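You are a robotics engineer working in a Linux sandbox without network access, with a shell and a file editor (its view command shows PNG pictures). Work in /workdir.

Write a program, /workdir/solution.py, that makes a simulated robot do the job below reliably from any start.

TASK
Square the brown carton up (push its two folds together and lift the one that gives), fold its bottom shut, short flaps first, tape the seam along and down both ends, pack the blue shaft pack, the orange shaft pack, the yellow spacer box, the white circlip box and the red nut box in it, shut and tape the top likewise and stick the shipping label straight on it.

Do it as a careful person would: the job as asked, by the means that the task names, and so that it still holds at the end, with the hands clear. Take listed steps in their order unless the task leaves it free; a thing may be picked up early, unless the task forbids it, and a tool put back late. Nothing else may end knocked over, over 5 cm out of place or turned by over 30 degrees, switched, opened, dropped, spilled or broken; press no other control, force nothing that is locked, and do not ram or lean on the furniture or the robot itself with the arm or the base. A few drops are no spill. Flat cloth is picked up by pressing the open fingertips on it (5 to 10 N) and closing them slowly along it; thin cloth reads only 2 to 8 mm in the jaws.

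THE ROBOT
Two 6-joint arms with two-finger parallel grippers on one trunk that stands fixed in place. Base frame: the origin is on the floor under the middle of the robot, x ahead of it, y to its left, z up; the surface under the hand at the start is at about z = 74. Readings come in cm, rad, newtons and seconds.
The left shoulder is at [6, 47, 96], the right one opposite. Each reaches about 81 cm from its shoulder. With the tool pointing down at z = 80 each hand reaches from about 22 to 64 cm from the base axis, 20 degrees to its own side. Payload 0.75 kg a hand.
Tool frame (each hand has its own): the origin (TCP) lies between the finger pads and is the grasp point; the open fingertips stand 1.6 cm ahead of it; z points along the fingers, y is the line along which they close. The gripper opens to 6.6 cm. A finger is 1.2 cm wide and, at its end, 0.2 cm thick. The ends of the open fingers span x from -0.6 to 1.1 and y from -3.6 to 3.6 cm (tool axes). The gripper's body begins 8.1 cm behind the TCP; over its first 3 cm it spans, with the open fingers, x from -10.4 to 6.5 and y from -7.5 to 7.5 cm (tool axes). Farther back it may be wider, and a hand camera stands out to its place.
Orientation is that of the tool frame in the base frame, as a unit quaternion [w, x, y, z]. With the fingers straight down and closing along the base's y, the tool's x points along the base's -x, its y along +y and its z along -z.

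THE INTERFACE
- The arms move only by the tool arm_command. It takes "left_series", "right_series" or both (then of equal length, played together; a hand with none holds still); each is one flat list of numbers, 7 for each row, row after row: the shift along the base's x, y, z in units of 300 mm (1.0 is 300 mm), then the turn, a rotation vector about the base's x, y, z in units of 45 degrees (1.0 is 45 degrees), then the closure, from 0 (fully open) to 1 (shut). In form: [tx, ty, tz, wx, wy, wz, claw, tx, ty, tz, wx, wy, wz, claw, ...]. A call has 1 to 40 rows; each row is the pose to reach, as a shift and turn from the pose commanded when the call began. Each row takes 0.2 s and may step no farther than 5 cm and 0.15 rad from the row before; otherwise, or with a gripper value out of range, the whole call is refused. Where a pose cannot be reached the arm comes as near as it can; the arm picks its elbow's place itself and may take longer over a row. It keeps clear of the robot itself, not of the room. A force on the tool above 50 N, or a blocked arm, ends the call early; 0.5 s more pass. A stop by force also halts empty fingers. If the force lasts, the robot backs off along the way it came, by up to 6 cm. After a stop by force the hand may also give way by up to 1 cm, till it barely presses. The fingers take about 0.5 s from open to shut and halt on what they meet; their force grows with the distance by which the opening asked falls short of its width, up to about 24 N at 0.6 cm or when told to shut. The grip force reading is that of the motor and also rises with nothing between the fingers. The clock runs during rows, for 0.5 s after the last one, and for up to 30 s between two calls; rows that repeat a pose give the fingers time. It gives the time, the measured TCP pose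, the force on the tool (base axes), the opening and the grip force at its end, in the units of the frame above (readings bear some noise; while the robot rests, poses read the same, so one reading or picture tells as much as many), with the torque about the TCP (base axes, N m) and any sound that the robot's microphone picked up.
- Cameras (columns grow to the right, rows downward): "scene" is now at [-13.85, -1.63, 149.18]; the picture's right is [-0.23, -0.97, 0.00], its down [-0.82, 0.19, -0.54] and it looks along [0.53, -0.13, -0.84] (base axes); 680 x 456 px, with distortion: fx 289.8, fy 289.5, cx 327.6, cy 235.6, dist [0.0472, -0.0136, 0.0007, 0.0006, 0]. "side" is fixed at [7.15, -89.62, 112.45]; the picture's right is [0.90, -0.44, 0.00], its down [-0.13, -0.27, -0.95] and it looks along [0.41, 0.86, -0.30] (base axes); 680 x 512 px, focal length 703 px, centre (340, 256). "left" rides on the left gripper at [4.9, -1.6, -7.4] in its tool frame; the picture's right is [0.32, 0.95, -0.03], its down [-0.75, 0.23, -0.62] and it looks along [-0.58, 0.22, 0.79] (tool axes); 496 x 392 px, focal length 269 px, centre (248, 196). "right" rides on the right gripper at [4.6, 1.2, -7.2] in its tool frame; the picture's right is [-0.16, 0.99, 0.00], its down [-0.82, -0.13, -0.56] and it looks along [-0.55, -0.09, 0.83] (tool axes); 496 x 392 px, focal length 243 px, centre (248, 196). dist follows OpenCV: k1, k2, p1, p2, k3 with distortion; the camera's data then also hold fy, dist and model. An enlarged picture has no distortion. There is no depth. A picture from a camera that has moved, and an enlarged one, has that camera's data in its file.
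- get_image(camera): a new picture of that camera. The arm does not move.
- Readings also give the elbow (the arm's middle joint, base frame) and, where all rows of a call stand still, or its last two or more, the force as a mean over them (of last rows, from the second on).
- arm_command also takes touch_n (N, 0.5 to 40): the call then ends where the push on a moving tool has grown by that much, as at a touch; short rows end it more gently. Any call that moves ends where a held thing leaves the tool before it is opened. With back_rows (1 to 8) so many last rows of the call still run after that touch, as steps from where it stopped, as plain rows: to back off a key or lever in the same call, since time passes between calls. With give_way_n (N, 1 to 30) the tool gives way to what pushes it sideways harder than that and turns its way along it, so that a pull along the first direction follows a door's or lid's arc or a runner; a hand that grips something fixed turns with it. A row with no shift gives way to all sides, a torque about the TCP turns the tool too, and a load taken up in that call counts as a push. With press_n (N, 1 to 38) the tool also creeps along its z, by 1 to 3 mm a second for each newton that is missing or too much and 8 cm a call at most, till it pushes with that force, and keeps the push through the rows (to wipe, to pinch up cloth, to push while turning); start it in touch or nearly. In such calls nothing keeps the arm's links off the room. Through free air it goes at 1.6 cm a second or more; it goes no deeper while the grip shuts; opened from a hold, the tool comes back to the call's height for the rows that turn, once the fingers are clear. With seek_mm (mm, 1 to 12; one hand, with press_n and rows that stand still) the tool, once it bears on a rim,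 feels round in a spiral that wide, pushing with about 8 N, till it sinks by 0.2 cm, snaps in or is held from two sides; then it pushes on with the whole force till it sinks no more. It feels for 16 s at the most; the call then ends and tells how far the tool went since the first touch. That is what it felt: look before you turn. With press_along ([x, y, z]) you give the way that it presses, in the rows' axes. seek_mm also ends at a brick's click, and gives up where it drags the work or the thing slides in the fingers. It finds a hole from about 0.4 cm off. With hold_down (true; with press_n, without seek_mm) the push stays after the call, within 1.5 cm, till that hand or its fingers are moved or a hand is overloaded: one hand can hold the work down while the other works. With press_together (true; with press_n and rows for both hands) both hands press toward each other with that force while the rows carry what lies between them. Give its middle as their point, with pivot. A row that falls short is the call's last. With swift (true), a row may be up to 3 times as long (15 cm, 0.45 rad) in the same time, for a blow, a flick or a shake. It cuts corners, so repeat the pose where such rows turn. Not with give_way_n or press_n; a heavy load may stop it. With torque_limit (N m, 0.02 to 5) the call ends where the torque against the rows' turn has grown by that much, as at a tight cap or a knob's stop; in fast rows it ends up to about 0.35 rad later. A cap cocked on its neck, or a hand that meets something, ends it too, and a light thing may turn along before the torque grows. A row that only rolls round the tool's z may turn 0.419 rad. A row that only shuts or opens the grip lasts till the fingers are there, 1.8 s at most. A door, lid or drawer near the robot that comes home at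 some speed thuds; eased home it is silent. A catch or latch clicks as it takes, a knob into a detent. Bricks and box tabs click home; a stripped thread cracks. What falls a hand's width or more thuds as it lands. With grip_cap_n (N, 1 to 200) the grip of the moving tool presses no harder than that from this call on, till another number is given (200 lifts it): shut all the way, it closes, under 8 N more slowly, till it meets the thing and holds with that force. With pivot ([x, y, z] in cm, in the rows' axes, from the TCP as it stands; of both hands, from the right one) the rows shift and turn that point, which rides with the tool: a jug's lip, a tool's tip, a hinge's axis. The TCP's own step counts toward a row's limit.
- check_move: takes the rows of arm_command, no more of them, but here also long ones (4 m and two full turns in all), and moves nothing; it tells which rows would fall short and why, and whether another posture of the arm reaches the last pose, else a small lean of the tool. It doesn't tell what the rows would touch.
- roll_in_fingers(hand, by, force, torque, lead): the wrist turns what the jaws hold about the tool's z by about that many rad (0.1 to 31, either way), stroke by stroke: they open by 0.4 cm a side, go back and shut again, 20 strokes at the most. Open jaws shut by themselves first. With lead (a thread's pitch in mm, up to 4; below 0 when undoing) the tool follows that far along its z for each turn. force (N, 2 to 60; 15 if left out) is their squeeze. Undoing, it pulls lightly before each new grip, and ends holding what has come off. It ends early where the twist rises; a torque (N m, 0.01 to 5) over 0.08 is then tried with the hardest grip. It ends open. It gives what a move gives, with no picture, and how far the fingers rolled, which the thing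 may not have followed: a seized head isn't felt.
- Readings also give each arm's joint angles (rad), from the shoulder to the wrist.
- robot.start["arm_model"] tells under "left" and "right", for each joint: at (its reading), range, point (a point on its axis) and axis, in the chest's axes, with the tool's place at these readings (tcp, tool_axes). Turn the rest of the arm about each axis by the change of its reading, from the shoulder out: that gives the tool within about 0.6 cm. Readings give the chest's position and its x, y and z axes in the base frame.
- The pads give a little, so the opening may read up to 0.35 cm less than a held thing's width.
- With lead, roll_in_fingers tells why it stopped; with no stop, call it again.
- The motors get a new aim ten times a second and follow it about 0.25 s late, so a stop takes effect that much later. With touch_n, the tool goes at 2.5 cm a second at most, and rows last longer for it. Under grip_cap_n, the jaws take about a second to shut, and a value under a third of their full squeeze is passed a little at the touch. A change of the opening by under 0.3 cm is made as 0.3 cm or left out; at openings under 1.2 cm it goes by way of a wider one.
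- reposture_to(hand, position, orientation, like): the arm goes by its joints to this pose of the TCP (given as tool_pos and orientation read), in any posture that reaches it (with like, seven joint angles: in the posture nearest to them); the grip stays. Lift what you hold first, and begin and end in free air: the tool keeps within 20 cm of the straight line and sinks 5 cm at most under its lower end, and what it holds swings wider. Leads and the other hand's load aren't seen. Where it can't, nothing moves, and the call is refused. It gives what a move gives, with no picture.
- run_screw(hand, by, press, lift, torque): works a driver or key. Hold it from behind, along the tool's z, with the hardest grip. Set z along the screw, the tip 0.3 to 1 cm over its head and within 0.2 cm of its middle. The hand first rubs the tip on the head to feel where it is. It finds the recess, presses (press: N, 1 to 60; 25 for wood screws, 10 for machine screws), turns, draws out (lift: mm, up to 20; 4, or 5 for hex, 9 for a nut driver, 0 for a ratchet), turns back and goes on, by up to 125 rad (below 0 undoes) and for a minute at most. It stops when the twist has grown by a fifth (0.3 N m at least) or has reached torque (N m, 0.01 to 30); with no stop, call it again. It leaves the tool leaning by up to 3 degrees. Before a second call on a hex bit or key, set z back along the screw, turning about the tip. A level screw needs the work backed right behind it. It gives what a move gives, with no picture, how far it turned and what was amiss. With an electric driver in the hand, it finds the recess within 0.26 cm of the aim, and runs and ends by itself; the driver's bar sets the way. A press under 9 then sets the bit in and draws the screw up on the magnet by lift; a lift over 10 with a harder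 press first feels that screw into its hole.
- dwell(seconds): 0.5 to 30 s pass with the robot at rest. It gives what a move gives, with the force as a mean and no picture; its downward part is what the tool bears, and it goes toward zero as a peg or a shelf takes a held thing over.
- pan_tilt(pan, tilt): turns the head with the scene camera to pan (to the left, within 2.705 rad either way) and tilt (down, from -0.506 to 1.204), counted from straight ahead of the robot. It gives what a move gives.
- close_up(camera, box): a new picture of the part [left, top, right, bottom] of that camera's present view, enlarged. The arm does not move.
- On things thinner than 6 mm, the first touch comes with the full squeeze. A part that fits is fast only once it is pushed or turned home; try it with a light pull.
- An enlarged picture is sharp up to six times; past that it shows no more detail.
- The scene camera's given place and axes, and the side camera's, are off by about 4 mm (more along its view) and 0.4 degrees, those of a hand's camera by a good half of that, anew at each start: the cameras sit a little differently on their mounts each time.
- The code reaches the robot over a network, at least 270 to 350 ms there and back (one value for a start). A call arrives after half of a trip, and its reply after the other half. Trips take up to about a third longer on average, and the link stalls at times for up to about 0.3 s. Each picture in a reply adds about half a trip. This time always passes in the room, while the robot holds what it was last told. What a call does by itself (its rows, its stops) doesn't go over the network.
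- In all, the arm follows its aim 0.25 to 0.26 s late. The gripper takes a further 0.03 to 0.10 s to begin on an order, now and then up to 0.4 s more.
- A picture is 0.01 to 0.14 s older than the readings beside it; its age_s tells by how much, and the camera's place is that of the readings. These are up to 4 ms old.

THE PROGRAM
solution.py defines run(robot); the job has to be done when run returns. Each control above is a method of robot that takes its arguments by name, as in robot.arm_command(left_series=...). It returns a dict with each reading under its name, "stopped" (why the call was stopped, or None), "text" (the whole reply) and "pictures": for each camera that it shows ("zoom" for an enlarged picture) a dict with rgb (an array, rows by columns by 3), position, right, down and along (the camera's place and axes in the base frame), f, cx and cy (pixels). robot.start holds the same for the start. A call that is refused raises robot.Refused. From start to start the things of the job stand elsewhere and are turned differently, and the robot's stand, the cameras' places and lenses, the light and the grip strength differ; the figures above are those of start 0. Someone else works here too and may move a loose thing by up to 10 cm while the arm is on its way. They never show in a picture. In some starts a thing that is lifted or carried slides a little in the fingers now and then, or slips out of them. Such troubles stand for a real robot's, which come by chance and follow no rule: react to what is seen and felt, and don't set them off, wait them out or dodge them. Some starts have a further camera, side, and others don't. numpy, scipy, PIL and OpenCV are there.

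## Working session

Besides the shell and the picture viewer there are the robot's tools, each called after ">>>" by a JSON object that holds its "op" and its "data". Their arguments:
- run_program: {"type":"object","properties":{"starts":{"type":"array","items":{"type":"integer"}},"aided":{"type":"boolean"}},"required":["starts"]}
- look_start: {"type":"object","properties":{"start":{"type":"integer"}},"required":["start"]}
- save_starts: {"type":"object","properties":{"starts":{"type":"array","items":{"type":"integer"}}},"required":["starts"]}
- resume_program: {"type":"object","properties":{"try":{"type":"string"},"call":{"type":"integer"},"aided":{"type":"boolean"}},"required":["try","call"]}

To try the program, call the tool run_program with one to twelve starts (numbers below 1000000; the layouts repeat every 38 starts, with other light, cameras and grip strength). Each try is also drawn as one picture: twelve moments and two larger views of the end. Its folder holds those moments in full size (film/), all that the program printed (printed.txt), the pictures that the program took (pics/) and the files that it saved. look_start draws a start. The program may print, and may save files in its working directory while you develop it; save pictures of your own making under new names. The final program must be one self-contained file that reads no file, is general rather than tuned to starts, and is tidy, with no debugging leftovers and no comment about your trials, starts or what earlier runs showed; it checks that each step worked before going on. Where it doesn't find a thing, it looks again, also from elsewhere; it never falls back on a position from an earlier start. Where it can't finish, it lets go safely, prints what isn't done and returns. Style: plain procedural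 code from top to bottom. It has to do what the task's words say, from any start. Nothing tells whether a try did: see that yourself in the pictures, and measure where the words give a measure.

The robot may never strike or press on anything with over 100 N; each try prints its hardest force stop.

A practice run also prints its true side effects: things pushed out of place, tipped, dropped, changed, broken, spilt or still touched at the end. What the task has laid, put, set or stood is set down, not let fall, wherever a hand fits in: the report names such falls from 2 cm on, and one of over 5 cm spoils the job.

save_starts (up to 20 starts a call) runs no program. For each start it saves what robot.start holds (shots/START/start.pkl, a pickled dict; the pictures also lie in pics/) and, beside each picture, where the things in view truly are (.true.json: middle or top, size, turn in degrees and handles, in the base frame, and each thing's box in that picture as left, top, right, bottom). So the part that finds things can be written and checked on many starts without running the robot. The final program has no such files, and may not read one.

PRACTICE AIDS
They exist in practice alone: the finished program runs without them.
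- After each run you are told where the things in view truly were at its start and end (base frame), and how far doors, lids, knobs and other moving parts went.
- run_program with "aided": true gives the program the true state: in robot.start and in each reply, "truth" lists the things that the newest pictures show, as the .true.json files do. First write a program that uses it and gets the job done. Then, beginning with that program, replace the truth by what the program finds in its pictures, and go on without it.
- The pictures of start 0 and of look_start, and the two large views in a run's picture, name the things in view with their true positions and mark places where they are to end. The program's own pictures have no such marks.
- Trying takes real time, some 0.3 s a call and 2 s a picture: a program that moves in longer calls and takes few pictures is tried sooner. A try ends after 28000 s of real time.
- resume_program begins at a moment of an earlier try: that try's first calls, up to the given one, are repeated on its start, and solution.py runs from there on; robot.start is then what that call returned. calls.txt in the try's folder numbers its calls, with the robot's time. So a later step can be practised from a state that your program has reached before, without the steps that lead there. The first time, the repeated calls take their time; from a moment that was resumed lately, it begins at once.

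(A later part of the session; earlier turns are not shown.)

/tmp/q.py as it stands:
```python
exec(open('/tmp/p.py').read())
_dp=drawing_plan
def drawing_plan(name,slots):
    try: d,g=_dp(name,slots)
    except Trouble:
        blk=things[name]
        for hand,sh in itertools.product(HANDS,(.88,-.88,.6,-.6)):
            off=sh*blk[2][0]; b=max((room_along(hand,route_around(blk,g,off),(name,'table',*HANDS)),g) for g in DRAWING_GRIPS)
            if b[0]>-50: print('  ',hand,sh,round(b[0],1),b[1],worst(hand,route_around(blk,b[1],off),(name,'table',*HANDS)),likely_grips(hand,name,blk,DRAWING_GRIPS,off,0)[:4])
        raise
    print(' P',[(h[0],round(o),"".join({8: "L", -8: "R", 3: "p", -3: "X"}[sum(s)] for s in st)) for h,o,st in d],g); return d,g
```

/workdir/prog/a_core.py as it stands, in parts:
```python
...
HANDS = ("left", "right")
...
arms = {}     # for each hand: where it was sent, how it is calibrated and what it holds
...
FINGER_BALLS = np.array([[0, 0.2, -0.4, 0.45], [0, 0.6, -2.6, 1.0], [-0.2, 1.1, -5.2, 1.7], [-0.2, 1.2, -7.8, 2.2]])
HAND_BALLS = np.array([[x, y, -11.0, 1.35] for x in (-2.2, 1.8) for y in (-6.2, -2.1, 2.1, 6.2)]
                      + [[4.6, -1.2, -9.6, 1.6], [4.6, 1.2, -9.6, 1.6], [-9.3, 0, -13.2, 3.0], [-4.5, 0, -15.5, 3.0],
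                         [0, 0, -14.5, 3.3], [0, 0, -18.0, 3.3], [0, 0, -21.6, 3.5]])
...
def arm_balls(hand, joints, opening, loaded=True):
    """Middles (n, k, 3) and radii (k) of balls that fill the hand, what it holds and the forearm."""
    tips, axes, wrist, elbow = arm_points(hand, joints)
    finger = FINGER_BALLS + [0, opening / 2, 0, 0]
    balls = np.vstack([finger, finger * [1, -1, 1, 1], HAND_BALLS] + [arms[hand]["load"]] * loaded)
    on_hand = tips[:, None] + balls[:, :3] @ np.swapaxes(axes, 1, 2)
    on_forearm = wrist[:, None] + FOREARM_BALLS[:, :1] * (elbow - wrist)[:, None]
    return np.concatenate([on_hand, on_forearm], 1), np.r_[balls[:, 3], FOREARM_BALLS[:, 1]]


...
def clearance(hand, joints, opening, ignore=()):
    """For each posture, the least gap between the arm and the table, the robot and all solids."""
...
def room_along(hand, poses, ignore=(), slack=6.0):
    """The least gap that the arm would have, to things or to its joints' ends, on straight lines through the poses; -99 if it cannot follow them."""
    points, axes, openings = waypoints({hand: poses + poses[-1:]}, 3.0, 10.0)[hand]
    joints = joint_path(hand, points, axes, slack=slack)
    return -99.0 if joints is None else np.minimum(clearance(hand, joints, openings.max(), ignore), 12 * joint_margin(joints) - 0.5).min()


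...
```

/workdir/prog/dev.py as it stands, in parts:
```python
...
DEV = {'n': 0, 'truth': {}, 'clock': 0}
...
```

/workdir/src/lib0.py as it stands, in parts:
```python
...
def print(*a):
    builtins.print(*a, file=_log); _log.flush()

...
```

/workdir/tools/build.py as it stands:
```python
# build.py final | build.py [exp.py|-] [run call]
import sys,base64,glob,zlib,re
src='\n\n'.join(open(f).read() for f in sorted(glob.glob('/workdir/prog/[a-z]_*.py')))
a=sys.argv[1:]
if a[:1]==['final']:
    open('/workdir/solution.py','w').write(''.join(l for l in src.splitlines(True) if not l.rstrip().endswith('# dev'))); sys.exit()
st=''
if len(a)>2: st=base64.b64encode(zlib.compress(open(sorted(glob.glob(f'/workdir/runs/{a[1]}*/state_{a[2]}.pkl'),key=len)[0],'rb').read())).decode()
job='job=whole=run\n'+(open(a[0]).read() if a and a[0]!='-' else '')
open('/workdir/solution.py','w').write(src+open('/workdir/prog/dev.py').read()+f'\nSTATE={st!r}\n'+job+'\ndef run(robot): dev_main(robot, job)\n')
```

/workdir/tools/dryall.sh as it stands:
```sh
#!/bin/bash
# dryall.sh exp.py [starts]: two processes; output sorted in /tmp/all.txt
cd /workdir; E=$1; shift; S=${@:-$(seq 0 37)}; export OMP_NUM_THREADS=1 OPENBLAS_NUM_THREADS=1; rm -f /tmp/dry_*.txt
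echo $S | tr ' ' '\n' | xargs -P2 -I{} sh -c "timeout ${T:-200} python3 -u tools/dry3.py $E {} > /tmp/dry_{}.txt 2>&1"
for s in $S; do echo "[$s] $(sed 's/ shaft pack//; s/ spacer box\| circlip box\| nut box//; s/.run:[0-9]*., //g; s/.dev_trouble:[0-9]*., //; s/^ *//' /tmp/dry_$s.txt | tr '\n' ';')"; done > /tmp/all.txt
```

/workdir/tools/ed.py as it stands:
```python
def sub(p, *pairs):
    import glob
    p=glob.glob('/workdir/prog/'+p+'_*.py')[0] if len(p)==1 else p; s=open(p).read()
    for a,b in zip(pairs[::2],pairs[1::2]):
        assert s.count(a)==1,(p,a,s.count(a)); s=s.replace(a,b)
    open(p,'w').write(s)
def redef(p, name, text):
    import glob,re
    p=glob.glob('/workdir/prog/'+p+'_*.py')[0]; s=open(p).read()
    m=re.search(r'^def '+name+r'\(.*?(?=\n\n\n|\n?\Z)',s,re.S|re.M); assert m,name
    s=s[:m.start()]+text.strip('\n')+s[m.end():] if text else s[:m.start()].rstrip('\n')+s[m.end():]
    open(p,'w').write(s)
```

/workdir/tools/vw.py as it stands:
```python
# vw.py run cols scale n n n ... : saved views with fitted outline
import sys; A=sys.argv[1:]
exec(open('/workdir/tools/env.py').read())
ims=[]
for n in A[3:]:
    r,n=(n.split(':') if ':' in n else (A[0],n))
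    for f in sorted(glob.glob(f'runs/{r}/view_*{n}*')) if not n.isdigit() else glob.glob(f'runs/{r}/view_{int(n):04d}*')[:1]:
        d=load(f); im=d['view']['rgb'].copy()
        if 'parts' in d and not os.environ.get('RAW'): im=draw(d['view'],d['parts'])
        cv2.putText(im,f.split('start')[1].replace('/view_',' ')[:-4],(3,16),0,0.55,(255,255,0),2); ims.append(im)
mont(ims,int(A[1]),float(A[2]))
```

```bash
cd /workdir && cat > /tmp/e1.py <<'E'
exec(open('/workdir/tools/ed.py').read())
sub('a','''    finger = FINGER_BALLS + [0, opening / 2, 0, 0]
    balls = np.vstack([finger, finger * [1, -1, 1, 1], HAND_BALLS] + [arms[hand]["load"]] * loaded)
    on_hand = tips[:, None] + balls[:, :3] @ np.swapaxes(axes, 1, 2)
''','''    balls = np.vstack([FINGER_BALLS, FINGER_BALLS * [1, -1, 1, 1], HAND_BALLS] + [arms[hand]["load"]] * loaded)
    spread = np.outer(np.r_[[0.5] * 4, [-0.5] * 4, np.zeros(len(balls) - 8)], Y)
    on_hand = tips[:, None] + (balls[:, :3] + np.reshape(opening, (-1, 1, 1)) * spread) @ np.swapaxes(axes, 1, 2)
''','clearance(hand, joints, openings.max(), ignore)','clearance(hand, joints, openings, ignore)')
E
python3 /tmp/e1.py; sed -i 's/    try: d,g=_dp(name,slots)/    try: d,g=_dp(name,slots)/; s/    except Trouble:/    except TypeError:/; s/^        raise$/        return None/' /tmp/q.py; time python3 tools/dry3.py /tmp/q.py 26 11 36 | grep -v '^[A-Z] [lr]' | cut -c1-200; cat exp/all.py; cat prog/f_square.py prog/k_flip.py
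```

```text
as y
 P [('r', 11, 'RRRppppRp')] (0, 12, 25)
 P [('r', 11, 'RRRppppRp')] (0, 12, 25)
b r 11 RRRppppRp 25
 P [('l', -11, 'L'), ('l', -7, 'pR'), ('l', -11, 'Rppppppp')] (0, 12, 9)
as r
as w
 P [('l', -11, 'L'), ('l', -7, 'pR'), ('l', -11, 'Rpppppppp')] (0, 12, 9)
o l -11 L 9
F 207
   left -0.88 0.6 (0, 12, -9) ('0.6 at 0/8', 'brown carton', 16, 0.6) [(0, 12, 0), (0, 12, 9), (0, 12, -9), (0, 24, -9)]
   left 0.6 -3.4 (0, 48, -25) ('-3.4 at 5/8', 'white shipping label', 15, -3.4) []
   left -0.6 0.5 (0, 24, 0) ('0.5 at 5/8', 'white shipping label', 3, 0.5) [(0, 12, 0), (0, 24, 0), (0, 24, -9), (0, 48, -31)]
26 TROUBLE the orange shaft pack is out of reach ['job:9', 'pack:292', 'draw_nearer:198', 'cleared_drawing_plan:193']
as w
as r
 P [('r', 11, 'ppR')] (0, 12, 0)
 P [('r', 11, 'ppR')] (0, 12, 0)
b r 11 ppR 0
 P [('r', 11, 'pppppp')] (180, 12, 0)
 P [('r', 11, 'pppppp')] (180, 12, 0)
o r 11 pppppp 0
11 ok 319 124 2.8
as r
as w
36 TROUBLE a box is in the carton's way ['job:7', 'make_room:277']
job=run
# ------------------------------------------------------------------ squaring the carton

END, FLANK = HALF_LENGTH + BOARD / 2, HALF_WIDTH + BOARD / 2   # from the carton's middle to its walls
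CARTON_HALF = np.array([HALF_LENGTH + BOARD, HALF_WIDTH + BOARD, HINGE_HEIGHTS[0] + BOARD / 2])
AT_WORK = (CARTON, *HANDS)                                     # what hands that work on the carton may come near


def fit_carton(blocks, guesses, spread):
    """Fits blocks(numbers) to a new picture of the carton. The numbers begin with x, y and yaw."""
    def shape(numbers):
        return as_parts(blocks(numbers))

    for border in (5, 14):
        view = look_closely(np.vstack([part for guess in guesses for part in shape(guess)]), border)
        numbers, agreement, seen = best_fit(view, "brown", hidden_part(view), shape, guesses, spread)
        dev_view("carton", view, parts=shape(numbers), guesses=guesses)  # dev
        note("carton fit", numbers, agreement, seen); angles()  # dev
        if agreement > 0.7 and seen > 0.3:
            solids[CARTON] = blocks(numbers)
            return numbers
        shifts = [np.pad(shift, (0, len(spread) - 3)) for shift in itertools.product(range(-9, 10, 3), range(-9, 10, 3), (-15, 0, 15))]
        guesses = [guess + shift for guess in guesses[:3] for shift in shifts]
    raise Trouble("the carton is not as expected")


def lying_frame(x, y, yaw, corner_angle, tilt=0.0):
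    """Middle and axes of the carton while it lies on a long wall with its left fold at x, y."""
    axes = turn(Z, yaw) @ turn(Y, -tilt) @ turn(X, 90)
    return [x, y, world["table"] + MAT + BOARD] + axes @ (HALF_LENGTH * X + HALF_WIDTH * heading(corner_angle)), axes


def see_lying(fold, u, likely_angles, tilts=(0,)):
    """Gives the lying carton's left fold, its u and the angle at that fold."""
    x, y, yaw, angle, _ = fit_carton(lambda n: carton_blocks(*lying_frame(*n), OPEN, OPEN, n[3]),
                                     [np.array([*fold[:2], yaw_of(u), angle, tilt]) for tilt in tilts for angle in likely_angles],
                                     [2, 2, 8, 15, 0.3 + max(tilts)])
    things[CARTON] = (*lying_frame(x, y, yaw, angle), CARTON_HALF)
    return np.array([x, y, fold[2]]), heading(yaw), angle


def behind_left_fold(fold, u, up, slant, swivel):
    """The pose in which the left fingertips stand on the mat as a stop for the left fold."""
    toward = turn(Z, swivel) @ u
    return fold - 0.7 * u + (up - 0.5) * Z, tool(lean(toward, slant), x=toward), 0


def right_fold(fold, u, angle):
    c, s = cos_sin(angle)
    return fold + 2 * (HALF_LENGTH + HALF_WIDTH * c) * u + 2 * HALF_WIDTH * s * Z


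def against_right_fold(fold, u, angle, up, slant):
    """The pose in which both right fingertips push on the right fold."""
    rise = cos_sin(angle)[1]
    return right_fold(fold, u, angle) + (0.1 + 0.5 * rise) * u + (up - 0.5 * rise) * Z, tool(lean(-u, slant), x=u), 3.3


def astride_right_fold(fold, u, angle, up=0.0, swivel=50.0):
    """The pose with one right fingertip on the upper wall and the other behind the right wall."""
    fingers = turn(Z, -swivel) @ turn(u, -18) @ tool(lean(-u, 33), x=u)
    behind = right_fold(fold, u, angle) + np.interp(angle, [78, 90, 135], [0.4, 0.7, 2.4]) * u + (up - 1.5) * Z
    return behind + FULL_OPENING / 2 * fingers[:, 1], fingers, FULL_OPENING


def left_stop_choice(fold, u):
    options = sorted(itertools.product((20, 16, 25, 30, 36), (0, 20, -20, 40)), key=lambda pair: abs(pair[0] - 20) + abs(pair[1]) / 2)
    return most_room("left", options, lambda *turned: [behind_left_fold(fold + way * u, u, up, *turned) for way, up in ((-3, 6), (-1, 0), (1, 0))],
                     (*AT_WORK, "table"))


def right_slant_choice(fold, u, angle):
    return most_room("right", [(33,), (29,), (38,), (25,)], lambda slant: [against_right_fold(fold + 1.5 * u, u, angle, up, slant) for up in (6, 0)]
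                     + [astride_right_fold(fold, u, *row) for row in ((65, 0.6, 0), (86,), (135,), (90, 5))], (*AT_WORK, "table"))


def raise_fold(fold, u, angle, height, force):
    """Pushes the folds together and lifts the right one upright. Gives the left fold's new place, or None if it did not give.

    The carton opens only if the right fingertips push close to the crease; height is how far above it they aim.
    """
    others = [block for name in solids if name != CARTON for block in solids[name]]
    overhang = np.array([fold + out * (Z - u) + side * np.cross(Z, u) for out in range(12) for side in range(-13, 14, 2)])
    slide = next((way for way in (0, 2, 4) if gap_to(overhang + way * u, others).min() > 1.5), 6)
    (left_room, turned), (right_room, (slant,)) = left_stop_choice(fold, u), right_slant_choice(fold, u, angle)
    note("roomiest", left_room, turned, right_room, slant, slide)  # dev
    if min(left_room, right_room) < -1:
        raise Trouble("the hands have no room at the carton's folds")

    def left(way, up, back=0.0):
        return behind_left_fold(fold + way * u, u, up, turned[0] + back, turned[1])

    def right(way, up, more=0.0):
        return against_right_fold(fold + way * u, u, angle + more, height + up, slant)

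    travel("left", [left(-1, 6), left(0, 0)])
    travel("right", [right(1.5, 6), right(0, 0), astride_right_fold(fold, u, 90)])
    move(left=[left(-1, 2)], right=[right(1.5, 2)])
    if length(see_lying(fold, u, [angle])[0] - fold) > 0.6:
        return None
    move(step=0.6, left=[left(way, 0) for way in (-0.5, 0, 0)], right=[right(way, 0) for way in (1.4, 0.9, -0.1)])
    note("touch", height, pose_now("left")[0][2] - fold[2], pose_now("right")[0][2] - fold[2] - 0.56)  # dev
    exert(left=force * u, right=-force * u)
    note("push", force, pose_now("left")[0][2] - fold[2], pose_now("right")[0][2] - fold[2] - 0.56, [(pose_now(hand)[0] - pose_sent(hand)[0]) @ u * SIDE[hand] for hand in HANDS])  # dev
    if sum((pose_now(hand)[0] - pose_sent(hand)[0]) @ u * SIDE[hand] for hand in HANDS) < 1.8:
        move(step=0.5, right=[right(0, 0, 14)])
        if see_lying(fold, u, angle + np.array([14, 0, 7, 22]), (0, 5))[2] > angle + 7:
            move(step=1, push={"left": 4 * u, "right": -4 * u}, left=[left(0, 0)], right=[right(0, 0, 22)])
            move(step=1, push={"left": u, "right": -u}, left=[left(0, 0)], right=[right(0, 0, more) for more in np.arange(28, 50 - angle, 6)]
                 + [astride_right_fold(fold, u, rising, 0.7, swivel) for rising, swivel in ((58, 0), (67, 25), (75, 50))])
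            move(step=0.3, push={"right": -6 * Z - 2 * u}, right=[astride_right_fold(fold, u, 76)])
            look("scene"); angles("forked"); show()  # dev
            move(step=1, push={"left": 0 * u}, left=[left(-1, 0), left(-1, 1.5, 5), left(0, 4.5, 16)])
            move(step=1, push={"right": -6 * Z}, left=[left(way, 4.5, 16) for way in (0, slide)] + [left(slide - 4, 8, 16)],
                 right=[astride_right_fold(fold + way * u, u, 90) for way in (0, slide)])
            return fold + slide * u
    move(step=0.5, push=dict.fromkeys(HANDS, 0 * u), left=[left(0, 0)], right=[right(0, 0, 3)])
    move(left=[left(-1, up) for up in (1, 6)], right=[right(1.5, up) for up in (1, 6)])
    return None


def fold_past_upright(fold, u, angle, seconds):
    """The right hand, astride the right fold, leans the carton to the left as far as it goes until the creases have set."""
    move(step=0.8, push={"right": -4 * Z}, right=[astride_right_fold(fold, u, leaning) for leaning in np.linspace(angle, 135, 10)])
    ask("dwell", seconds=seconds)
    see_lying(fold, u, (135,)); show("over", ["right"])  # dev
    move(step=0.8, push={"right": 0 * Z}, right=[astride_right_fold(fold, u, leaning) for leaning in np.linspace(130, 90, 9)])
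    move(step=1, right=[astride_right_fold(fold, u, 84, up) for up in (1, 5)])


def square_up():
    """Opens the flat carton, and folds it on past upright until it stays square."""
    middle, axes, _ = find(CARTON)
    fold, u, angle = (middle - 21.5 * axes[:, 0]) * FLAT + (world["table"] + MAT + BOARD) * Z, axes[:, 0], 2.0
    for height, force in zip((-0.15, -0.3, 0.0, -0.45, 0.15) * 2, [15] * 5 + [22] * 5):
        if angle > 65:
            route = [astride_right_fold(fold + way * u, u, angle, up) for way, up in ((1, 5), (1, 0.7), (0, 0))]
            travel("right", route + [astride_right_fold(fold, u, 135)])
            move(step=1, right=route[1:2])
            move(step=0.3, push={"right": -6 * Z}, right=route[2:])
            fold_past_upright(fold, u, angle, np.clip(3 * (89 - angle), 1, 30))
        else:
            opened = raise_fold(fold, u, angle, height, force if angle < 15 else 4)
            if opened is not None:
                fold, u, angle = see_lying(opened, u, (90, 60, 30))
                park("left")
                fold_past_upright(fold, u, angle, 4)
        for hand in HANDS:
            park(hand)
        fold, u, angle = see_lying(fold, u, (90, 60, 2, 30, 75, 105))
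        if angle > 87:
            return
    raise Trouble("the carton does not stay square")
# ------------------------------------------------------------------ turning the carton over

def on_end_wall(hand, frame, height, twist, tilt, out=0.0, up=0.0):
    """The pose in which both pads of a hand bear on the end wall on its side."""
    half_turn = turn(Z, 180 * (hand == "left"))
    tip = [CARTON_HALF[0] + 0.6 * abs(cos_sin(tilt)[1]) + out, 0, height]
    return in_frame((frame[0] + up * Z, frame[1] @ half_turn), tip, turn(X, twist) @ tool(lean(-X, 90 - tilt), x=Z), FULL_OPENING)


def squeezing_route(hand, goal, way, twist, tilt):
    """Poses that come at an end wall, carry the carton to the goal and leave it. With a way of 1 or -1 they roll it over."""
    middle, axes, _ = things[CARTON]
    start, height = np.array([*middle[:2], yaw_of(axes[:, 0])]), -1.5 if way else 2.5
    poses = [on_end_wall(hand, (middle, axes), height, twist, tilt, out, up) for out, up in ((2.5, 6), (2, 0), (0, 0))]
    for t, lift in [(t, 2.5 if way else 0.8) for t in np.linspace(0, 1, 19)] + [(1, 0)]:
        (place, level), (c, s) = standing_frame(*(start + t * (goal - start))), cos_sin(180 * t * abs(way))
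        rolled = level @ turn(X, 180 * t * way)
        above_mat = (place[2] - world["table"] - MAT + height) * c if c > 0 else (height - CARTON_HALF[2]) * c
        frame = place * FLAT + (world["table"] + MAT + min(above_mat + lift + 20 * s, 21)) * Z - height * rolled[:, 2], rolled
        poses.append(on_end_wall(hand, frame, height, twist, tilt * c))
    return poses + [on_end_wall(hand, frame, height, twist, tilt * c, out, up) for out, up in ((2.5, 0.3), (3, 7))]


def carry_by_ends(goal, way=0):
    """Takes the standing carton between both hands and stands it at the goal; with a way of 1 or -1, the other way up."""
    grips = sorted(itertools.product(range(-180, 180, 10), (17, -17)), key=lambda grip: -grip[1] * cos_sin(grip[0])[0])

    def route_of(hand):
        return squeezing_route(hand, goal, way, *roomiest(hand, grips, lambda *grip: squeezing_route(hand, goal, way, *grip), AT_WORK))

    def squeeze(yaw):
        return {hand: 18 * SIDE[hand] * heading(yaw) for hand in HANDS}

    routes = come_to_carton(lambda: {hand: route_of(hand) for hand in HANDS})
    along(routes, 1, 2)
    along(routes, 2, 3, step=0.5)
    exert(**squeeze(yaw_of(things[CARTON][1][:, 0])))
    show("squeeze")  # dev
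    along(routes, 3, 4, step=0.6)
    along(routes, 4, -3, step=1.5, swing=5, push=squeeze(goal[2]))
    show("carried"); look("scene"); angles()  # dev
    along(routes, -3, -2, step=0.4, hold=1)
    exert(left=0 * Z, right=0 * Z)
    along(routes, -2, None, step=1.2)
    if way:
        world.update({"lower flaps": SHUT, "upper flaps": OPEN})
    note_standing(goal)
real	0m14.405s
user	0m14.206s
sys	0m0.320s
```

```bash
cd /workdir && cat prog/j_tape.py prog/m_label.py prog/dev.py
```

```text
# ------------------------------------------------------------------ taping

# The roller's way over the carton, as rows of u, height and the gun's slant. It is set on at each second row.
UP_RIGHT_END = [(17.5, -0.6, -22), (14.7, -0.6, -22), (14.7, 5.2, -22), (14.7, 7.0, -18)]
ALONG_TOP = [(13.2, 7.0, -15), (13.0, 6.15, -15), (0, 6.15, -15)]
TO_LEFT_EDGE = [(-7, 6.15, 0), (-12.5, 6.15, 45), (-15.6, 6.15, 53)]
DOWN_LEFT_END = [(-15.6, 4.8, 56), (-14.7, 4.6, 57), (-14.7, -0.6, 64)]
CUT_OFF = [(-15.4, -0.6, 35), (-20, 0, 35), (-19, 12, 20)]
WHOLE_STRIP = 13   # the tape is heard to rip off its roll once for every 3 cm that are laid


def heard(sound):
    return link["sounds"].count(sound)


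def gun_on_carton(along_seam, height, slant):
    """The gun's middle and axes with its roller in the plane of the seam."""
    middle, axes, _ = things[CARTON]
    gun_axes = axes @ turn(Y, 90 - slant) @ turn(X, 90)
    return middle + axes @ [along_seam, 0, height] - gun_axes @ GUN_ROLLER, gun_axes


def taping_route(rows):
    return [holding_at("right", gun_on_carton(*row)) for row in rows]


def route_to_gun(slant, swivel):
    return [in_frame(things[GUN], GUN_GRIP + up * Z, turn(Z, swivel) @ tool(lean(X, slant), x=X), 5.5) for up in (10, 3, 0)]


def gun_grip_choice():
    return most_room("right", itertools.product((33, 27, 21, 15), (0, 8, -8)), route_to_gun, (GUN, "table", "left"))


def beside_seam(up):
    """The pose in which one pad of the left hand holds the carton down at its far edge, out of the gun's way."""
    fingers = tool(lean(heading(-35), 58), x=-Z) @ turn(Z, -40)
    return on_carton([-4, 6.8, CARTON_HALF[2] + 0.3 + up] + FULL_OPENING / 2 * fingers[:, 1], fingers, FULL_OPENING)


def roll_on(rows, push):
    """Sets the roller on, takes it to be touching where the arm stops short, and rolls on from there."""
    move(step=0.8, swing=4, right=taping_route(rows[:1]))
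    for _ in range(2):
        move(step=0.6, swing=4, hold=2, push={"left": -22 * Z - 0.7 * push * FLAT, "right": push},
             left=[pose_sent("left")], right=taping_route(rows[1:2]))
        middle, axes = carried_frame("right")
        beyond = (middle + axes @ GUN_ROLLER - on_carton([rows[1][0], 0, rows[1][1]], axes, 0)[0]) @ unit(push)
        note_grip("right", GUN, (middle - beyond * unit(push), axes))
        dev_gun("on %.2f" % beyond)  # dev
        if beyond < 0.5:
            break
    move(step=0.6, swing=4, right=taping_route(rows[1:]))
    dev_gun("rolled")  # dev


def run_tape():
    """Rolls the tape up the right end, along the seam and down the left end, and cuts it."""
    move(swing=4, left=[astride_seam(-0.1, 5, 0, 17)])
    exert(left=-22 * Z)
    travel("right", taping_route([(19, 9, -22)] + UP_RIGHT_END + ALONG_TOP + TO_LEFT_EDGE))
    see_in_hand("right")
    _, u, _ = see_standing(SHUT)
    dev_gun("seen")  # dev
    link["sounds"] = ""
    move(right=taping_route(UP_RIGHT_END[:1]))
    roll_on(UP_RIGHT_END, -7 * u)
    roll_on(ALONG_TOP, -7 * Z)
    exert(left=0 * Z)
    move(left=[astride_seam(4, 5, 0, 35)])
    travel("left", [beside_seam(up) for up in (4, 0)])
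    move(step=1, left=[beside_seam(0)])
    exert(left=-22 * Z)
    see_in_hand("right")
    _, u, _ = see_standing(SHUT)
    roll_on(TO_LEFT_EDGE, -7 * Z)
    roll_on(DOWN_LEFT_END, 7 * u)
    move(step=0.6, swing=3, right=taping_route(CUT_OFF[:1]))
    move(step=1, push={"left": -22 * Z, "right": 0 * Z}, left=[pose_sent("left")], right=taping_route(CUT_OFF[1:2]))
    move(right=taping_route(CUT_OFF[2:]))
    exert(left=0 * Z)
    move(left=[beside_seam(4)])
    park("left")
    note("TAPE", heard("rip"), heard("snap"))  # dev


def tape_seam():
    find(GUN)
    _, grip = gun_grip_choice()
    take("right", GUN, lambda: route_to_gun(*grip))
    run_tape()
    put_down("right", things[GUN])
    park("right")
    see_standing(SHUT)
# ------------------------------------------------------------------ the label

LABEL_EDGE, LABEL_PINCH, LABEL_ACROSS = 5.7, 1.2, 4.0   # from its middle to its free edge; how much is pinched; its w on the carton


def at_label_edge(roll, slant, back=0.0, up=0.0, opening=0.0):
    """A pose with one finger above the label's free edge and the other below it."""
    return in_frame(things[LABEL], [LABEL_PINCH - LABEL_EDGE - back, 0, up], tool(lean(X, slant), y=roll * Z), opening)


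def peeling_route(roll, slant):
    return ([at_label_edge(roll, slant, back, up, 2.6) for back, up in ((5, 4), (3, 0), (0, 0))]
            + [at_label_edge(roll, slant, back, up) for back, up in ((1, 1), (2, 3), (4, 6), (6, 13))])


def laying_label(roll, way, up, dip=45.0, opening=0.0):
    return on_carton([way, LABEL_ACROSS, CARTON_HALF[2] + up], tool(lean(X, 90 - dip), y=roll * Z), opening)


def press_label(way):
    """Presses on the label with both right fingertips, and keeps pressing."""
    route = [on_carton([way + up / 3, LABEL_ACROSS, CARTON_HALF[2] + 0.3 + up], tool(lean(-X, 25), x=X), 4.0) for up in (3, 0)]
    if length(pose_sent("right")[0] - route[0][0]) > 8:
        travel("right", route)
    move(step=0.8, right=route)
    exert(right=-9 * Z)


def stop_pressing():
    exert(right=0 * Z)
    move(right=[shifted("right", 3 * Z)])


def stick_label():
    """Peels the label off its feeder, lays it along the seam and presses it on."""
    see_standing(SHUT)
    find(LABEL)
    rolls = sorted((1, -1), key=lambda roll: -room_along("left", [laying_label(roll, -3, up) for up in (12, 2)], AT_WORK))
    roll, slant = roomiest("left", itertools.product(rolls, (65, 60, 55, 50)), peeling_route, (LABEL,))
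    travel("left", peeling_route(roll, slant))
    check_unmoved("left", LABEL)
    routes = {"left": peeling_route(roll, slant)}
    along(routes, 1, 3, step=0.8, hold=1)
    set_jaws(0, ["left"])
    dev_label("pinch")  # dev
    along(routes, 3, None, step=0.7)
    dev_label("peeled")  # dev
    arms["left"]["load"] = np.array([[0, -1.5 * roll, 6, 5.5]])
    del solids[LABEL][0]
    travel("left", [laying_label(roll, -4, 11, 15), laying_label(roll, -3, 12), laying_label(roll, -3.6, 2)])
    dev_label("shown")  # dev
    see_standing(SHUT)
    move(left=[laying_label(roll, -3, 12)])
    move(step=0.7, left=[laying_label(roll, way, up) for way, up in ((-3, 7), (-3.6, 4), (-3.6, 2))])
    dev_label("laid")  # dev
    press_label(4.3)
    set_jaws(1.6, ["left"])
    move(step=0.6, left=[laying_label(roll, way, up, opening=1.6) for way, up in ((-6.5, 3.5), (-11, 8))])
    let_go_of_load("left")
    park("left")
    for way in (0.3, -3.7):
        stop_pressing()
        press_label(way)
    stop_pressing()
    park("right")
    dev_label("stuck")  # dev


# ---- dev only
import pickle, base64, json, builtins, time, traceback, zlib
np.set_printoptions(precision=2, suppress=True, linewidth=220)
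DEV = {'n': 0, 'truth': {}, 'clock': 0}
_log = open('log.txt', 'w'); _jl = open('joints.txt', 'w')
def _f(a):
    if isinstance(a, (float, np.floating)): return f'{a:.2f}'
    if isinstance(a, dict): return '{' + ' '.join(f'{k}:{_f(v)}' for k, v in a.items()) + '}'
    if isinstance(a, (list, tuple)): return '(' + ' '.join(_f(v) for v in a) + ')'
    return str(a)
def note(*a): builtins.print(DEV['n'], *map(_f, a), file=_log, flush=True)
def dev_reply(control, r):
    DEV['n'] += 1; DEV['clock'] = r.get('clock', DEV['clock'])
    for t in r.get('truth') or []: DEV['truth'][t['name']] = dict(t, n=DEV['n'])
    if control not in ('get_image', 'close_up', 'pan_tilt'):
        extra = [l[:170] for l in r['text'].split('\n') if l and not l.startswith(('clock', 'left_', 'right_', 'chest', 'head', 'left joints', 'right joints', 'stops so far'))]
        if extra: note('!', extra)
def dev_moved(hand, row, stop, options):
    builtins.print(json.dumps([DEV['n'], hand, list(row), list(joints_now(hand)), list(reading(hand, 'wrist_force')), bool(stop), bool(arms[hand]['exact']), bool(arms[hand]['holds'])]), file=_jl, flush=True)
    if np.abs(joints_now(hand) - row[6:12]).max() > 0.3 and not stop: note('OFF POSTURE', hand, joints_now(hand), row[6:12])
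def dev_unreachable(hand, cut):
    o = postures_for(hand, cut[0], cut[1]); m = joint_margin(o); k = m.max(1).argmin()
    note('UNREACHABLE', hand, 'now', arms[hand]['joints'], 'worst', k, len(o), cut[0][k], o[k, 0], o[k, 1], 'first', o[0, 0], 'last', o[-1, 0])
def dev_state(): return dict(arms=arms, world=world, solids=solids, things=things, DEV=DEV, link={k: v for k, v in link.items() if k != 'robot'})
def ckpt(name=''):
    pickle.dump(dev_state(), open(f"state_{DEV['n']}.pkl", 'wb')); note('CKPT', name, 't', DEV['clock'], 'cpu', time.process_time())
def dev_resume(robot):
    s = pickle.loads(zlib.decompress(base64.b64decode(STATE)))
    for k, v in s.items(): globals()[k].update(v)
    link['robot'] = robot
    for h in HANDS:
        if 'weight' not in arms[h]: let_go_of_load(h)
        arms[h]['strength'] = 126.0 if arms[h].get('strength', 117) == 117 else arms[h]['strength']
    world.setdefault('packed', {})
    if 'mat' not in world: note_table(np.array([42.1, -8.5, world['table']]), turn(Z, -94.6))
    globals()['wake_up'] = lambda robot: None
    if not things:
        old = dict(solids); solids.clear()
        for n, b in old.items():
            if n != 'feeder': note_place(n, b)
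def dev_view(tag, view, **more):
    v = dict(view); v['rgb'] = cv2.imencode('.png', view['rgb'])[1]
    pickle.dump(dict(tag=tag, view={k: x for k, x in v.items() if k == 'rgb' or np.size(x) < 50}, **dev_state(), **more), open(f"view_{DEV['n']:04d}_{tag}.pkl", 'wb'))
def show(tag='', hands=HANDS):
    for h in hands:
        p, R = pose_now(h); pc, Rc, _ = pose_sent(h)
        note(tag, h[0], 'p', p, 'dp', p - pc, 'dR', np.degrees(vector_of(R @ Rc.T)).round(1), 'F', reading(h, 'wrist_force'), 'w', reading(h, 'width'))
def angles(tag=''):
    T = DEV['truth']; c = T.get('brown carton')
    if c: note(tag, 'carton', c['centre'], c['yaw'], c['tilt'], '' if c['n'] == DEV['n'] else '(old)', {k[13:].replace(' flap', '').replace('bottom', 'B').replace('top', 'T').replace(' ', ''): str(t['now']) for k, t in sorted(T.items()) if 'now' in t and t['n'] == DEV['n'] and min(abs(t['now']), abs(t['now'] - 90)) > 1.5})
def dev_main(robot, job):
    try:
        if STATE: dev_resume(robot)
        for t in robot.start.get('truth') or []: DEV['truth'][t['name']] = dict(t, n=DEV['n'])
        job(robot)
    except Exception as e:
        note('CRASH', type(e).__name__, str(e)[:250], [f'{f.name}:{f.lineno}' for f in traceback.extract_tb(e.__traceback__)][1:])
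        if 'Rb' in str(type(robot)): raise
    ckpt('end')
def dev_spotted(name, view, fit):
    t = DEV['truth'].get(name.replace('white ship', 'ship')); m, ax, half = things[name]; e = ''
    if t and t['n'] == DEV['n']:
        c = np.array(t['centre']) + (8 * heading(t['yaw']) + 0.3 * Z if name == CARTON else 0); d = m - c
        e = ('err', d - DEV.get('gauge', 0), round((yaw_of(ax[:, 0]) - t['yaw'] + 45) % 90 - 45, 1))
        if name == CARTON and world['table felt'] and 'gauge' not in DEV: DEV['gauge'] = d
    if world['table felt']: note('spotted', name, view['camera'], fit[0], fit[1], m, round(yaw_of(ax[:, 0]), 1), *e)
def dev_gun(tag):
    look_closely(corners_of(*things[CARTON]), 25); g = DEV['truth'].get(GUN); snd = (link['sounds'].count('rip'), 'snap' * link['sounds'].count('snap'))
    M, B, _ = things[CARTON]; p, R = pose_now('right'); pc, Rc, _ = pose_sent('right'); w = arms['right']['working point']; c = DEV['truth'][CARTON]
    c = np.array(c['centre']) + DEV['gauge'] + 8.2 * heading(c['yaw'] + 90); r = ''
    if g and g['n'] == DEV['n']:
        C = np.array(g['centre']); d = unit(np.array(g['handles'][0]) - C); m, ax = carried_frame('right')
        z = unit(ax[:, 2] - d * (ax[:, 2] @ d)); a = -turn(z, -10.4) @ d; r = (C + 14.5 * a - 5.15 * np.cross(z, a) + DEV['gauge'] - M) @ B
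    note(tag, 'true', r, 'model', (p + R @ w - M) @ B, 'sent', (pc + Rc @ w - M) @ B, 'w', reading('right', 'width'), 'carton', (c - M) @ B, *snd)
def dev_off(name, block):
    t = DEV['truth'].get(name.replace('white ship', 'ship'))
    return ('off', (block[0] - t['centre'] - DEV['gauge']) @ block[1]) if t and t['n'] == DEV['n'] else ''
def dev_inside(hand):
    dev_view('inside', look(hand)); M, B, _ = things[CARTON]
    note('inside', [(n.split()[0], (t['centre'] + DEV['gauge'] - M) @ B, t['yaw'], t.get('tilt')) for n in PACKS + BOXES + ('shipping label',) for t in [DEV['truth'].get(n)] if t and t['n'] == DEV['n'] and length(t['centre'] - M) < 16])
def dev_steps(steps): return steps[len(steps) - DEV.get('left', len(steps)):]
def dev_trouble(e):
    note('TROUBLE', str(e)[:250], [f'{f.name}:{f.lineno}' for f in traceback.extract_tb(e.__traceback__)][1:]); ckpt('trouble')
    DEV['troubles'] = DEV.get('troubles', 0) + 1
    if 'Rb' in str(type(link['robot'])) or DEV['troubles'] > DEV.get('allow', 7): raise e
    dev_view('trouble', look_closely(np.array([45, 0, 78]), 32))
def dev_label(tag):
    p = pose_now('left')[0] if tag != 'stuck' else things[CARTON][0]
    dev_view('label', look_closely(p, 14)); t = DEV['truth'].get('shipping label'); M, B, _ = things[CARTON]
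    if t and t['n'] == DEV['n']: note('label', tag, (t['centre'] + DEV['gauge'] - M) @ B, t['yaw'], t['tilt'], t['foot_top_z'] - M[2], 'carton', yaw_of(B[:, 0]))
```

```bash
cd /workdir && cat > tools/w.py <<'E'
def note(*a):
    if a[0]=='roomiest':
        r=[x for x in a[1:] if isinstance(x,float)]
        if min(r)<float(os.environ.get('R',0)): print(DEV.get('stage','')[:12],*map(_f,a[1:]))
    if V and re.search(V,str(a[0])): print(*map(_f,a))
def dev_steps(steps):
    for h in HANDS: arms[h]['strength']=float(os.environ.get('S',126))
    return [s for s in steps if not (os.environ.get('NP') and 'packing the' in s[0])]
def dev_trouble(t): raise t
job=run
E
time NP=1 T=100 tools/dryall.sh tools/w.py; cut -c1-260 /tmp/all.txt
```

```text
[0] turning it o left -0.00 (0 17);0 ok 765 263 5.7;
[1] 1 ok 753 255 4.7;
[2] standing it  left -0.37 (49 10);2 ok 735 251 5.0;
[3] 3 ok 729 250 5.0;
[4] 4 ok 864 298 6.9;
[5] turning it o left -0.26 (0 17);5 ok 796 269 5.5;
[6] 6 ok 740 253 5.3;
[7] 7 ok 714 239 5.4;
[8] 8 ok 812 275 5.5;
[9] 9 ok 699 238 4.6;
[10] squaring the 0.42 (36 40) -1.50 25 6;10 TROUBLE the hands have no room at the carton's folds ['square_up:142', 'raise_fold:87'];
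[11] 11 ok 781 267 5.9;
[12] 12 ok 749 261 5.3;
[13] 13 ok 825 275 5.7;
[14] 14 ok 709 237 4.4;
[15] 15 ok 740 252 5.2;
[16] 16 ok 761 264 6.2;
[17] 17 ok 809 271 5.7;
[18] 18 ok 692 235 4.6;
[19] squaring the -99.00 (20 0) 2.91 33 0;19 TROUBLE the hands have no room at the carton's folds ['square_up:142', 'raise_fold:87'];
[20] 20 TROUBLE the right arm does not reach ['seal:42', 'tape_seam:92', 'put_down:107', 'travel:526'];
[21] 21 ok 755 253 4.8;
[22] squaring the 3.79 (20 0) -0.13 25 4;22 ok 730 251 5.1;
[23] 23 ok 786 267 6.0;
[24] squaring the 1.73 (25 40) -1.70 25 0;24 TROUBLE the hands have no room at the carton's folds ['square_up:142', 'raise_fold:87'];
[25] 25 ok 765 255 4.7;
[26] 26 ok 726 250 5.1;
[27] 27 ok 764 265 5.7;
[28] 28 ok 697 233 4.7;
[29] 29 ok 785 270 5.1;
[30] 30 ok 702 234 4.1;
[31] turning it o left -0.11 (0 17);31 ok 766 262 5.6;
[32] 32 ok 766 255 4.8;
[33] 33 ok 763 263 5.4;
[34] turning it o left -0.07 (0 17);34 ok 754 253 5.4;
[35] 35 ok 737 248 5.3;
[36] 36 TROUBLE a box is in the carton's way ['make_room:277'];
[37] 37 ok 832 291 6.6;
real	1m45.613s
user	3m22.216s
sys	0m3.483s
```

```bash
cd /workdir && cat tools/l.sh; cat > exp/go.py <<'E'
def job(robot):
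    DEV['allow']=DEV.get('troubles',0)+1
    whole(robot)
E
python3 tools/build.py exp/go.py 081_start2 405
```

```text
#!/bin/bash
# l.sh [n dirs] [grep -v pattern]: logs of the last run(s)
cd /workdir; for R in $(ls -dt runs/* | head -${1:-1} | sort); do echo "== $R"; grep -Ev "${2:-^$}" $R/log.txt | cut -c1-${W:-260}; tail -3 $R/printed.txt; done
```

>>> {"op": "resume_program", "data": {"try": "081_start2", "call": 405, "aided": true}}

```text
start 2: the program ran to its end; ended at 1030 s after 31 calls; force stops 0; side effects: none; picture: runs/082_start2/film.png
truly, at the start (base frame, cm): brown carton middle [39.2, -3.6, 73.5], turned -78.0 degrees; blue shaft pack middle [64.4, 8.8, 74.5], turned -94.0 degrees; brown carton inside top [34.9, -4.5, 81.7], turned -78.0 degrees; orange shaft pack middle [62.0, -21.5, 74.5], turned -94.0 degrees; yellow spacer box middle [35.0, 24.2, 75.1], turned -111.0 degrees; white circlip box middle [44.2, 35.8, 75.1], turned 123.0 degrees; red nut box middle [46.3, 18.8, 75.2], turned 29.0 degrees; shipping label middle [60.5, 33.8, 80.7], turned -114.0 degrees; brown carton front bottom flap middle [30.3, -5.5, 73.5], turned to 0.0 degrees (shut 90.0, open 0.0); brown carton left bottom flap middle [29.5, 0.0, 74.2], turned to 0.0 degrees (shut 90.0, open 0.0); brown carton left wall middle [38.1, 1.8, 74.2], turned to 2.0 degrees (shut 90.0, open 0.0); brown carton back bottom flap middle [33.6, -21.1, 74.5], turned to 0.0 degrees (shut 90.0, open 0.0); brown carton left top flap middle [46.6, 3.6, 74.2], turned to 0.0 degrees (shut 90.0, open 0.0); brown carton back wall middle [42.6, -19.2, 74.5], turned to 178.0 degrees (shut 90.0, open 0.0); brown carton front top flap middle [48.1, -1.7, 73.5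], turned to 0.0 degrees (shut 90.0, open 0.0); label feeder middle [62.9, 32.7, 76.9], turned -114.0 degrees
truly, at the end (base frame, cm): brown carton middle [43.9, -0.1, 78.6], turned -91.0 degrees; blue shaft pack middle [38.2, 0.4, 75.5], turned -92.0 degrees; orange shaft pack middle [55.3, -23.2, 74.7], turned -55.0 degrees; yellow spacer box middle [35.0, 24.2, 75.1], turned -111.0 degrees; white circlip box middle [44.2, 35.8, 75.1], turned 123.0 degrees; red nut box middle [46.3, 18.8, 75.2], turned 29.0 degrees; shipping label middle [60.6, 33.8, 80.7], turned -114.0 degrees; brown carton right wall middle [35.5, -13.5, 78.6], turned to 91.7 degrees (shut 90.0, open 0.0); brown carton right top flap middle [35.5, -14.5, 87.2], turned to -15.1 degrees (shut 90.0, open 0.0); brown carton right bottom flap middle [35.7, -9.4, 73.9], turned to 89.8 degrees (shut 90.0, open 0.0); brown carton front top flap middle [44.6, -0.2, 87.7], turned to -9.7 degrees (shut 90.0, open 0.0); red tape gun middle [51.9, -46.6, 76.0], turned 42.0 degrees; brown carton front bottom flap middle [39.8, -0.1, 73.5], turned to 90.1 degrees (shut 90.0, open 0.0); brown carton back bottom flap middle [31.6, 0.5, 73.5], turned to 90.1 degrees (shut 90.0, open 0.0); leaflet middle [81.0, -0.7, 86.4], turned -95.0 degrees; brown carton back wall middle [27.5, 0.6, 78.6], turned to 88.3 degrees (shut 90.0, open 0.0)
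truly, parts that move: brown carton front bottom flap turns from 90 (shut) to 0 (open) degrees: 0 at the start, 0 to 90.1 on the way, 90.1 at the end; brown carton left bottom flap turns from 90 (shut) to 0 (open) degrees: 0 at the start, 0 to 89.8 on the way, 89.8 at the end; brown carton left wall turns from 90 (shut) to 0 (open) degrees: 2 at the start, 2 to 91.7 on the way, 91.7 at the end; brown carton back bottom flap turns from 90 (shut) to 0 (open) degrees: 0 at the start, 0 to 90.1 on the way, 90.1 at the end; brown carton left top flap turns from 90 (shut) to 0 (open) degrees: 0 at the start, -14.9 to 0 on the way, -14.9 at the end; brown carton back wall turns from 90 (shut) to 0 (open) degrees: 178 at the start, 88.3 to 178 on the way, 88.3 at the end; brown carton front top flap turns from 90 (shut) to 0 (open) degrees: 0 at the start, -9.8 to 0 on the way, -9.7 at the end; brown carton right bottom flap turns from 90 (shut) to 0 (open) degrees: 89.8 at the start, 89.8 to 89.8 on the way, 89.8 at the end
Trouble in packing the orange shaft pack: the orange shaft pack was moved.
```

```bash
cd /workdir && W=220 tools/l.sh 1 '^[0-9]+  carton'
```

```text
== runs/082_start2
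406 carton fit [ 35.95  -0.14 -91.03  88.29 -15.   -14.93  -8.21 -14.82] 0.94 0.94
407 spotted orange shaft pack scene 1.00 0.83 [ 62.06 -21.94  74.55] -94.00 err [-0.18 -0.09 -0.07] 0.00
407 search 8 1
407 search 8 1
407 draw orange shaft pack right -10.82 LLLLL (180 48 -18)
409 spotted orange shaft pack right 1.00 0.72 [ 62.09 -20.8   74.55] -95.40 err [-0.16  1.05 -0.07] -1.40
411 end grip r p [63.73 -9.59 74.47] dp [ 0.45 -0.02 -0.08] dR [-0.8  0.1 -0.4] F [-14.   -5.7   6.6] w 3.27
413 drawn r p [ 47.8  -13.71  75.5 ] dp [ 0.14 -0.13 -0.3 ] dR [-0.5 -0.7  0.7] F [10.6  5.4 -8.9] w 2.94
416 expected [ 53.94 -22.92  74.55] -55.40
417 spotted orange shaft pack right 0.74 0.43 [ 54.98 -22.03  74.55] -54.40 err [-0.56  1.52 -0.27] 0.60
417 search 4 1
417 search 4 1
417 draw orange shaft pack right -10.82 L (180 48 0)
419 spotted orange shaft pack right 1.00 0.57 [ 51.53 -17.76  74.55] -54.90 err [-4.01  5.79 -0.27] 0.10
419 TROUBLE the orange shaft pack was moved (pack:1952 draw_nearer:1863 check_unmoved:1409)
419 CKPT trouble t 998.60 cpu 1.56
431 carton fit [ 35.96  -0.14 -91.    88.31 -15.   -15.18  -8.2  -14.77] 0.95 0.95
432 not spotted orange shaft pack scene
434 spotted orange shaft pack right 0.88 0.88 [ 55.79 -23.38  74.55] -55.10 err [ 0.24  0.17 -0.27] -0.10
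434 search 4 1
434 search 4 1
434 draw orange shaft pack right -10.82 L (180 48 0)
436 spotted orange shaft pack right 1.00 0.58 [ 52.33 -18.87  74.55] -54.60 err [-3.22  4.68 -0.27] 0.40
436 TROUBLE the orange shaft pack was moved (pack:1952 draw_nearer:1863 check_unmoved:1409)
436 CKPT trouble t 1029.70 cpu 2.63
436 CRASH Trouble the orange shaft pack was moved (job:2217 run:2114 dev_trouble:2206 run:2110 pack:1952 draw_nearer:1863 check_unmoved:1409)
436 CKPT end t 1029.70 cpu 2.63
Trouble in packing the orange shaft pack: the orange shaft pack was moved.
```

```bash
cd /workdir && python3 tools/vw.py 082_start2 3 0.8 409 417 419 432 434 436
```

```text
(no output)
```

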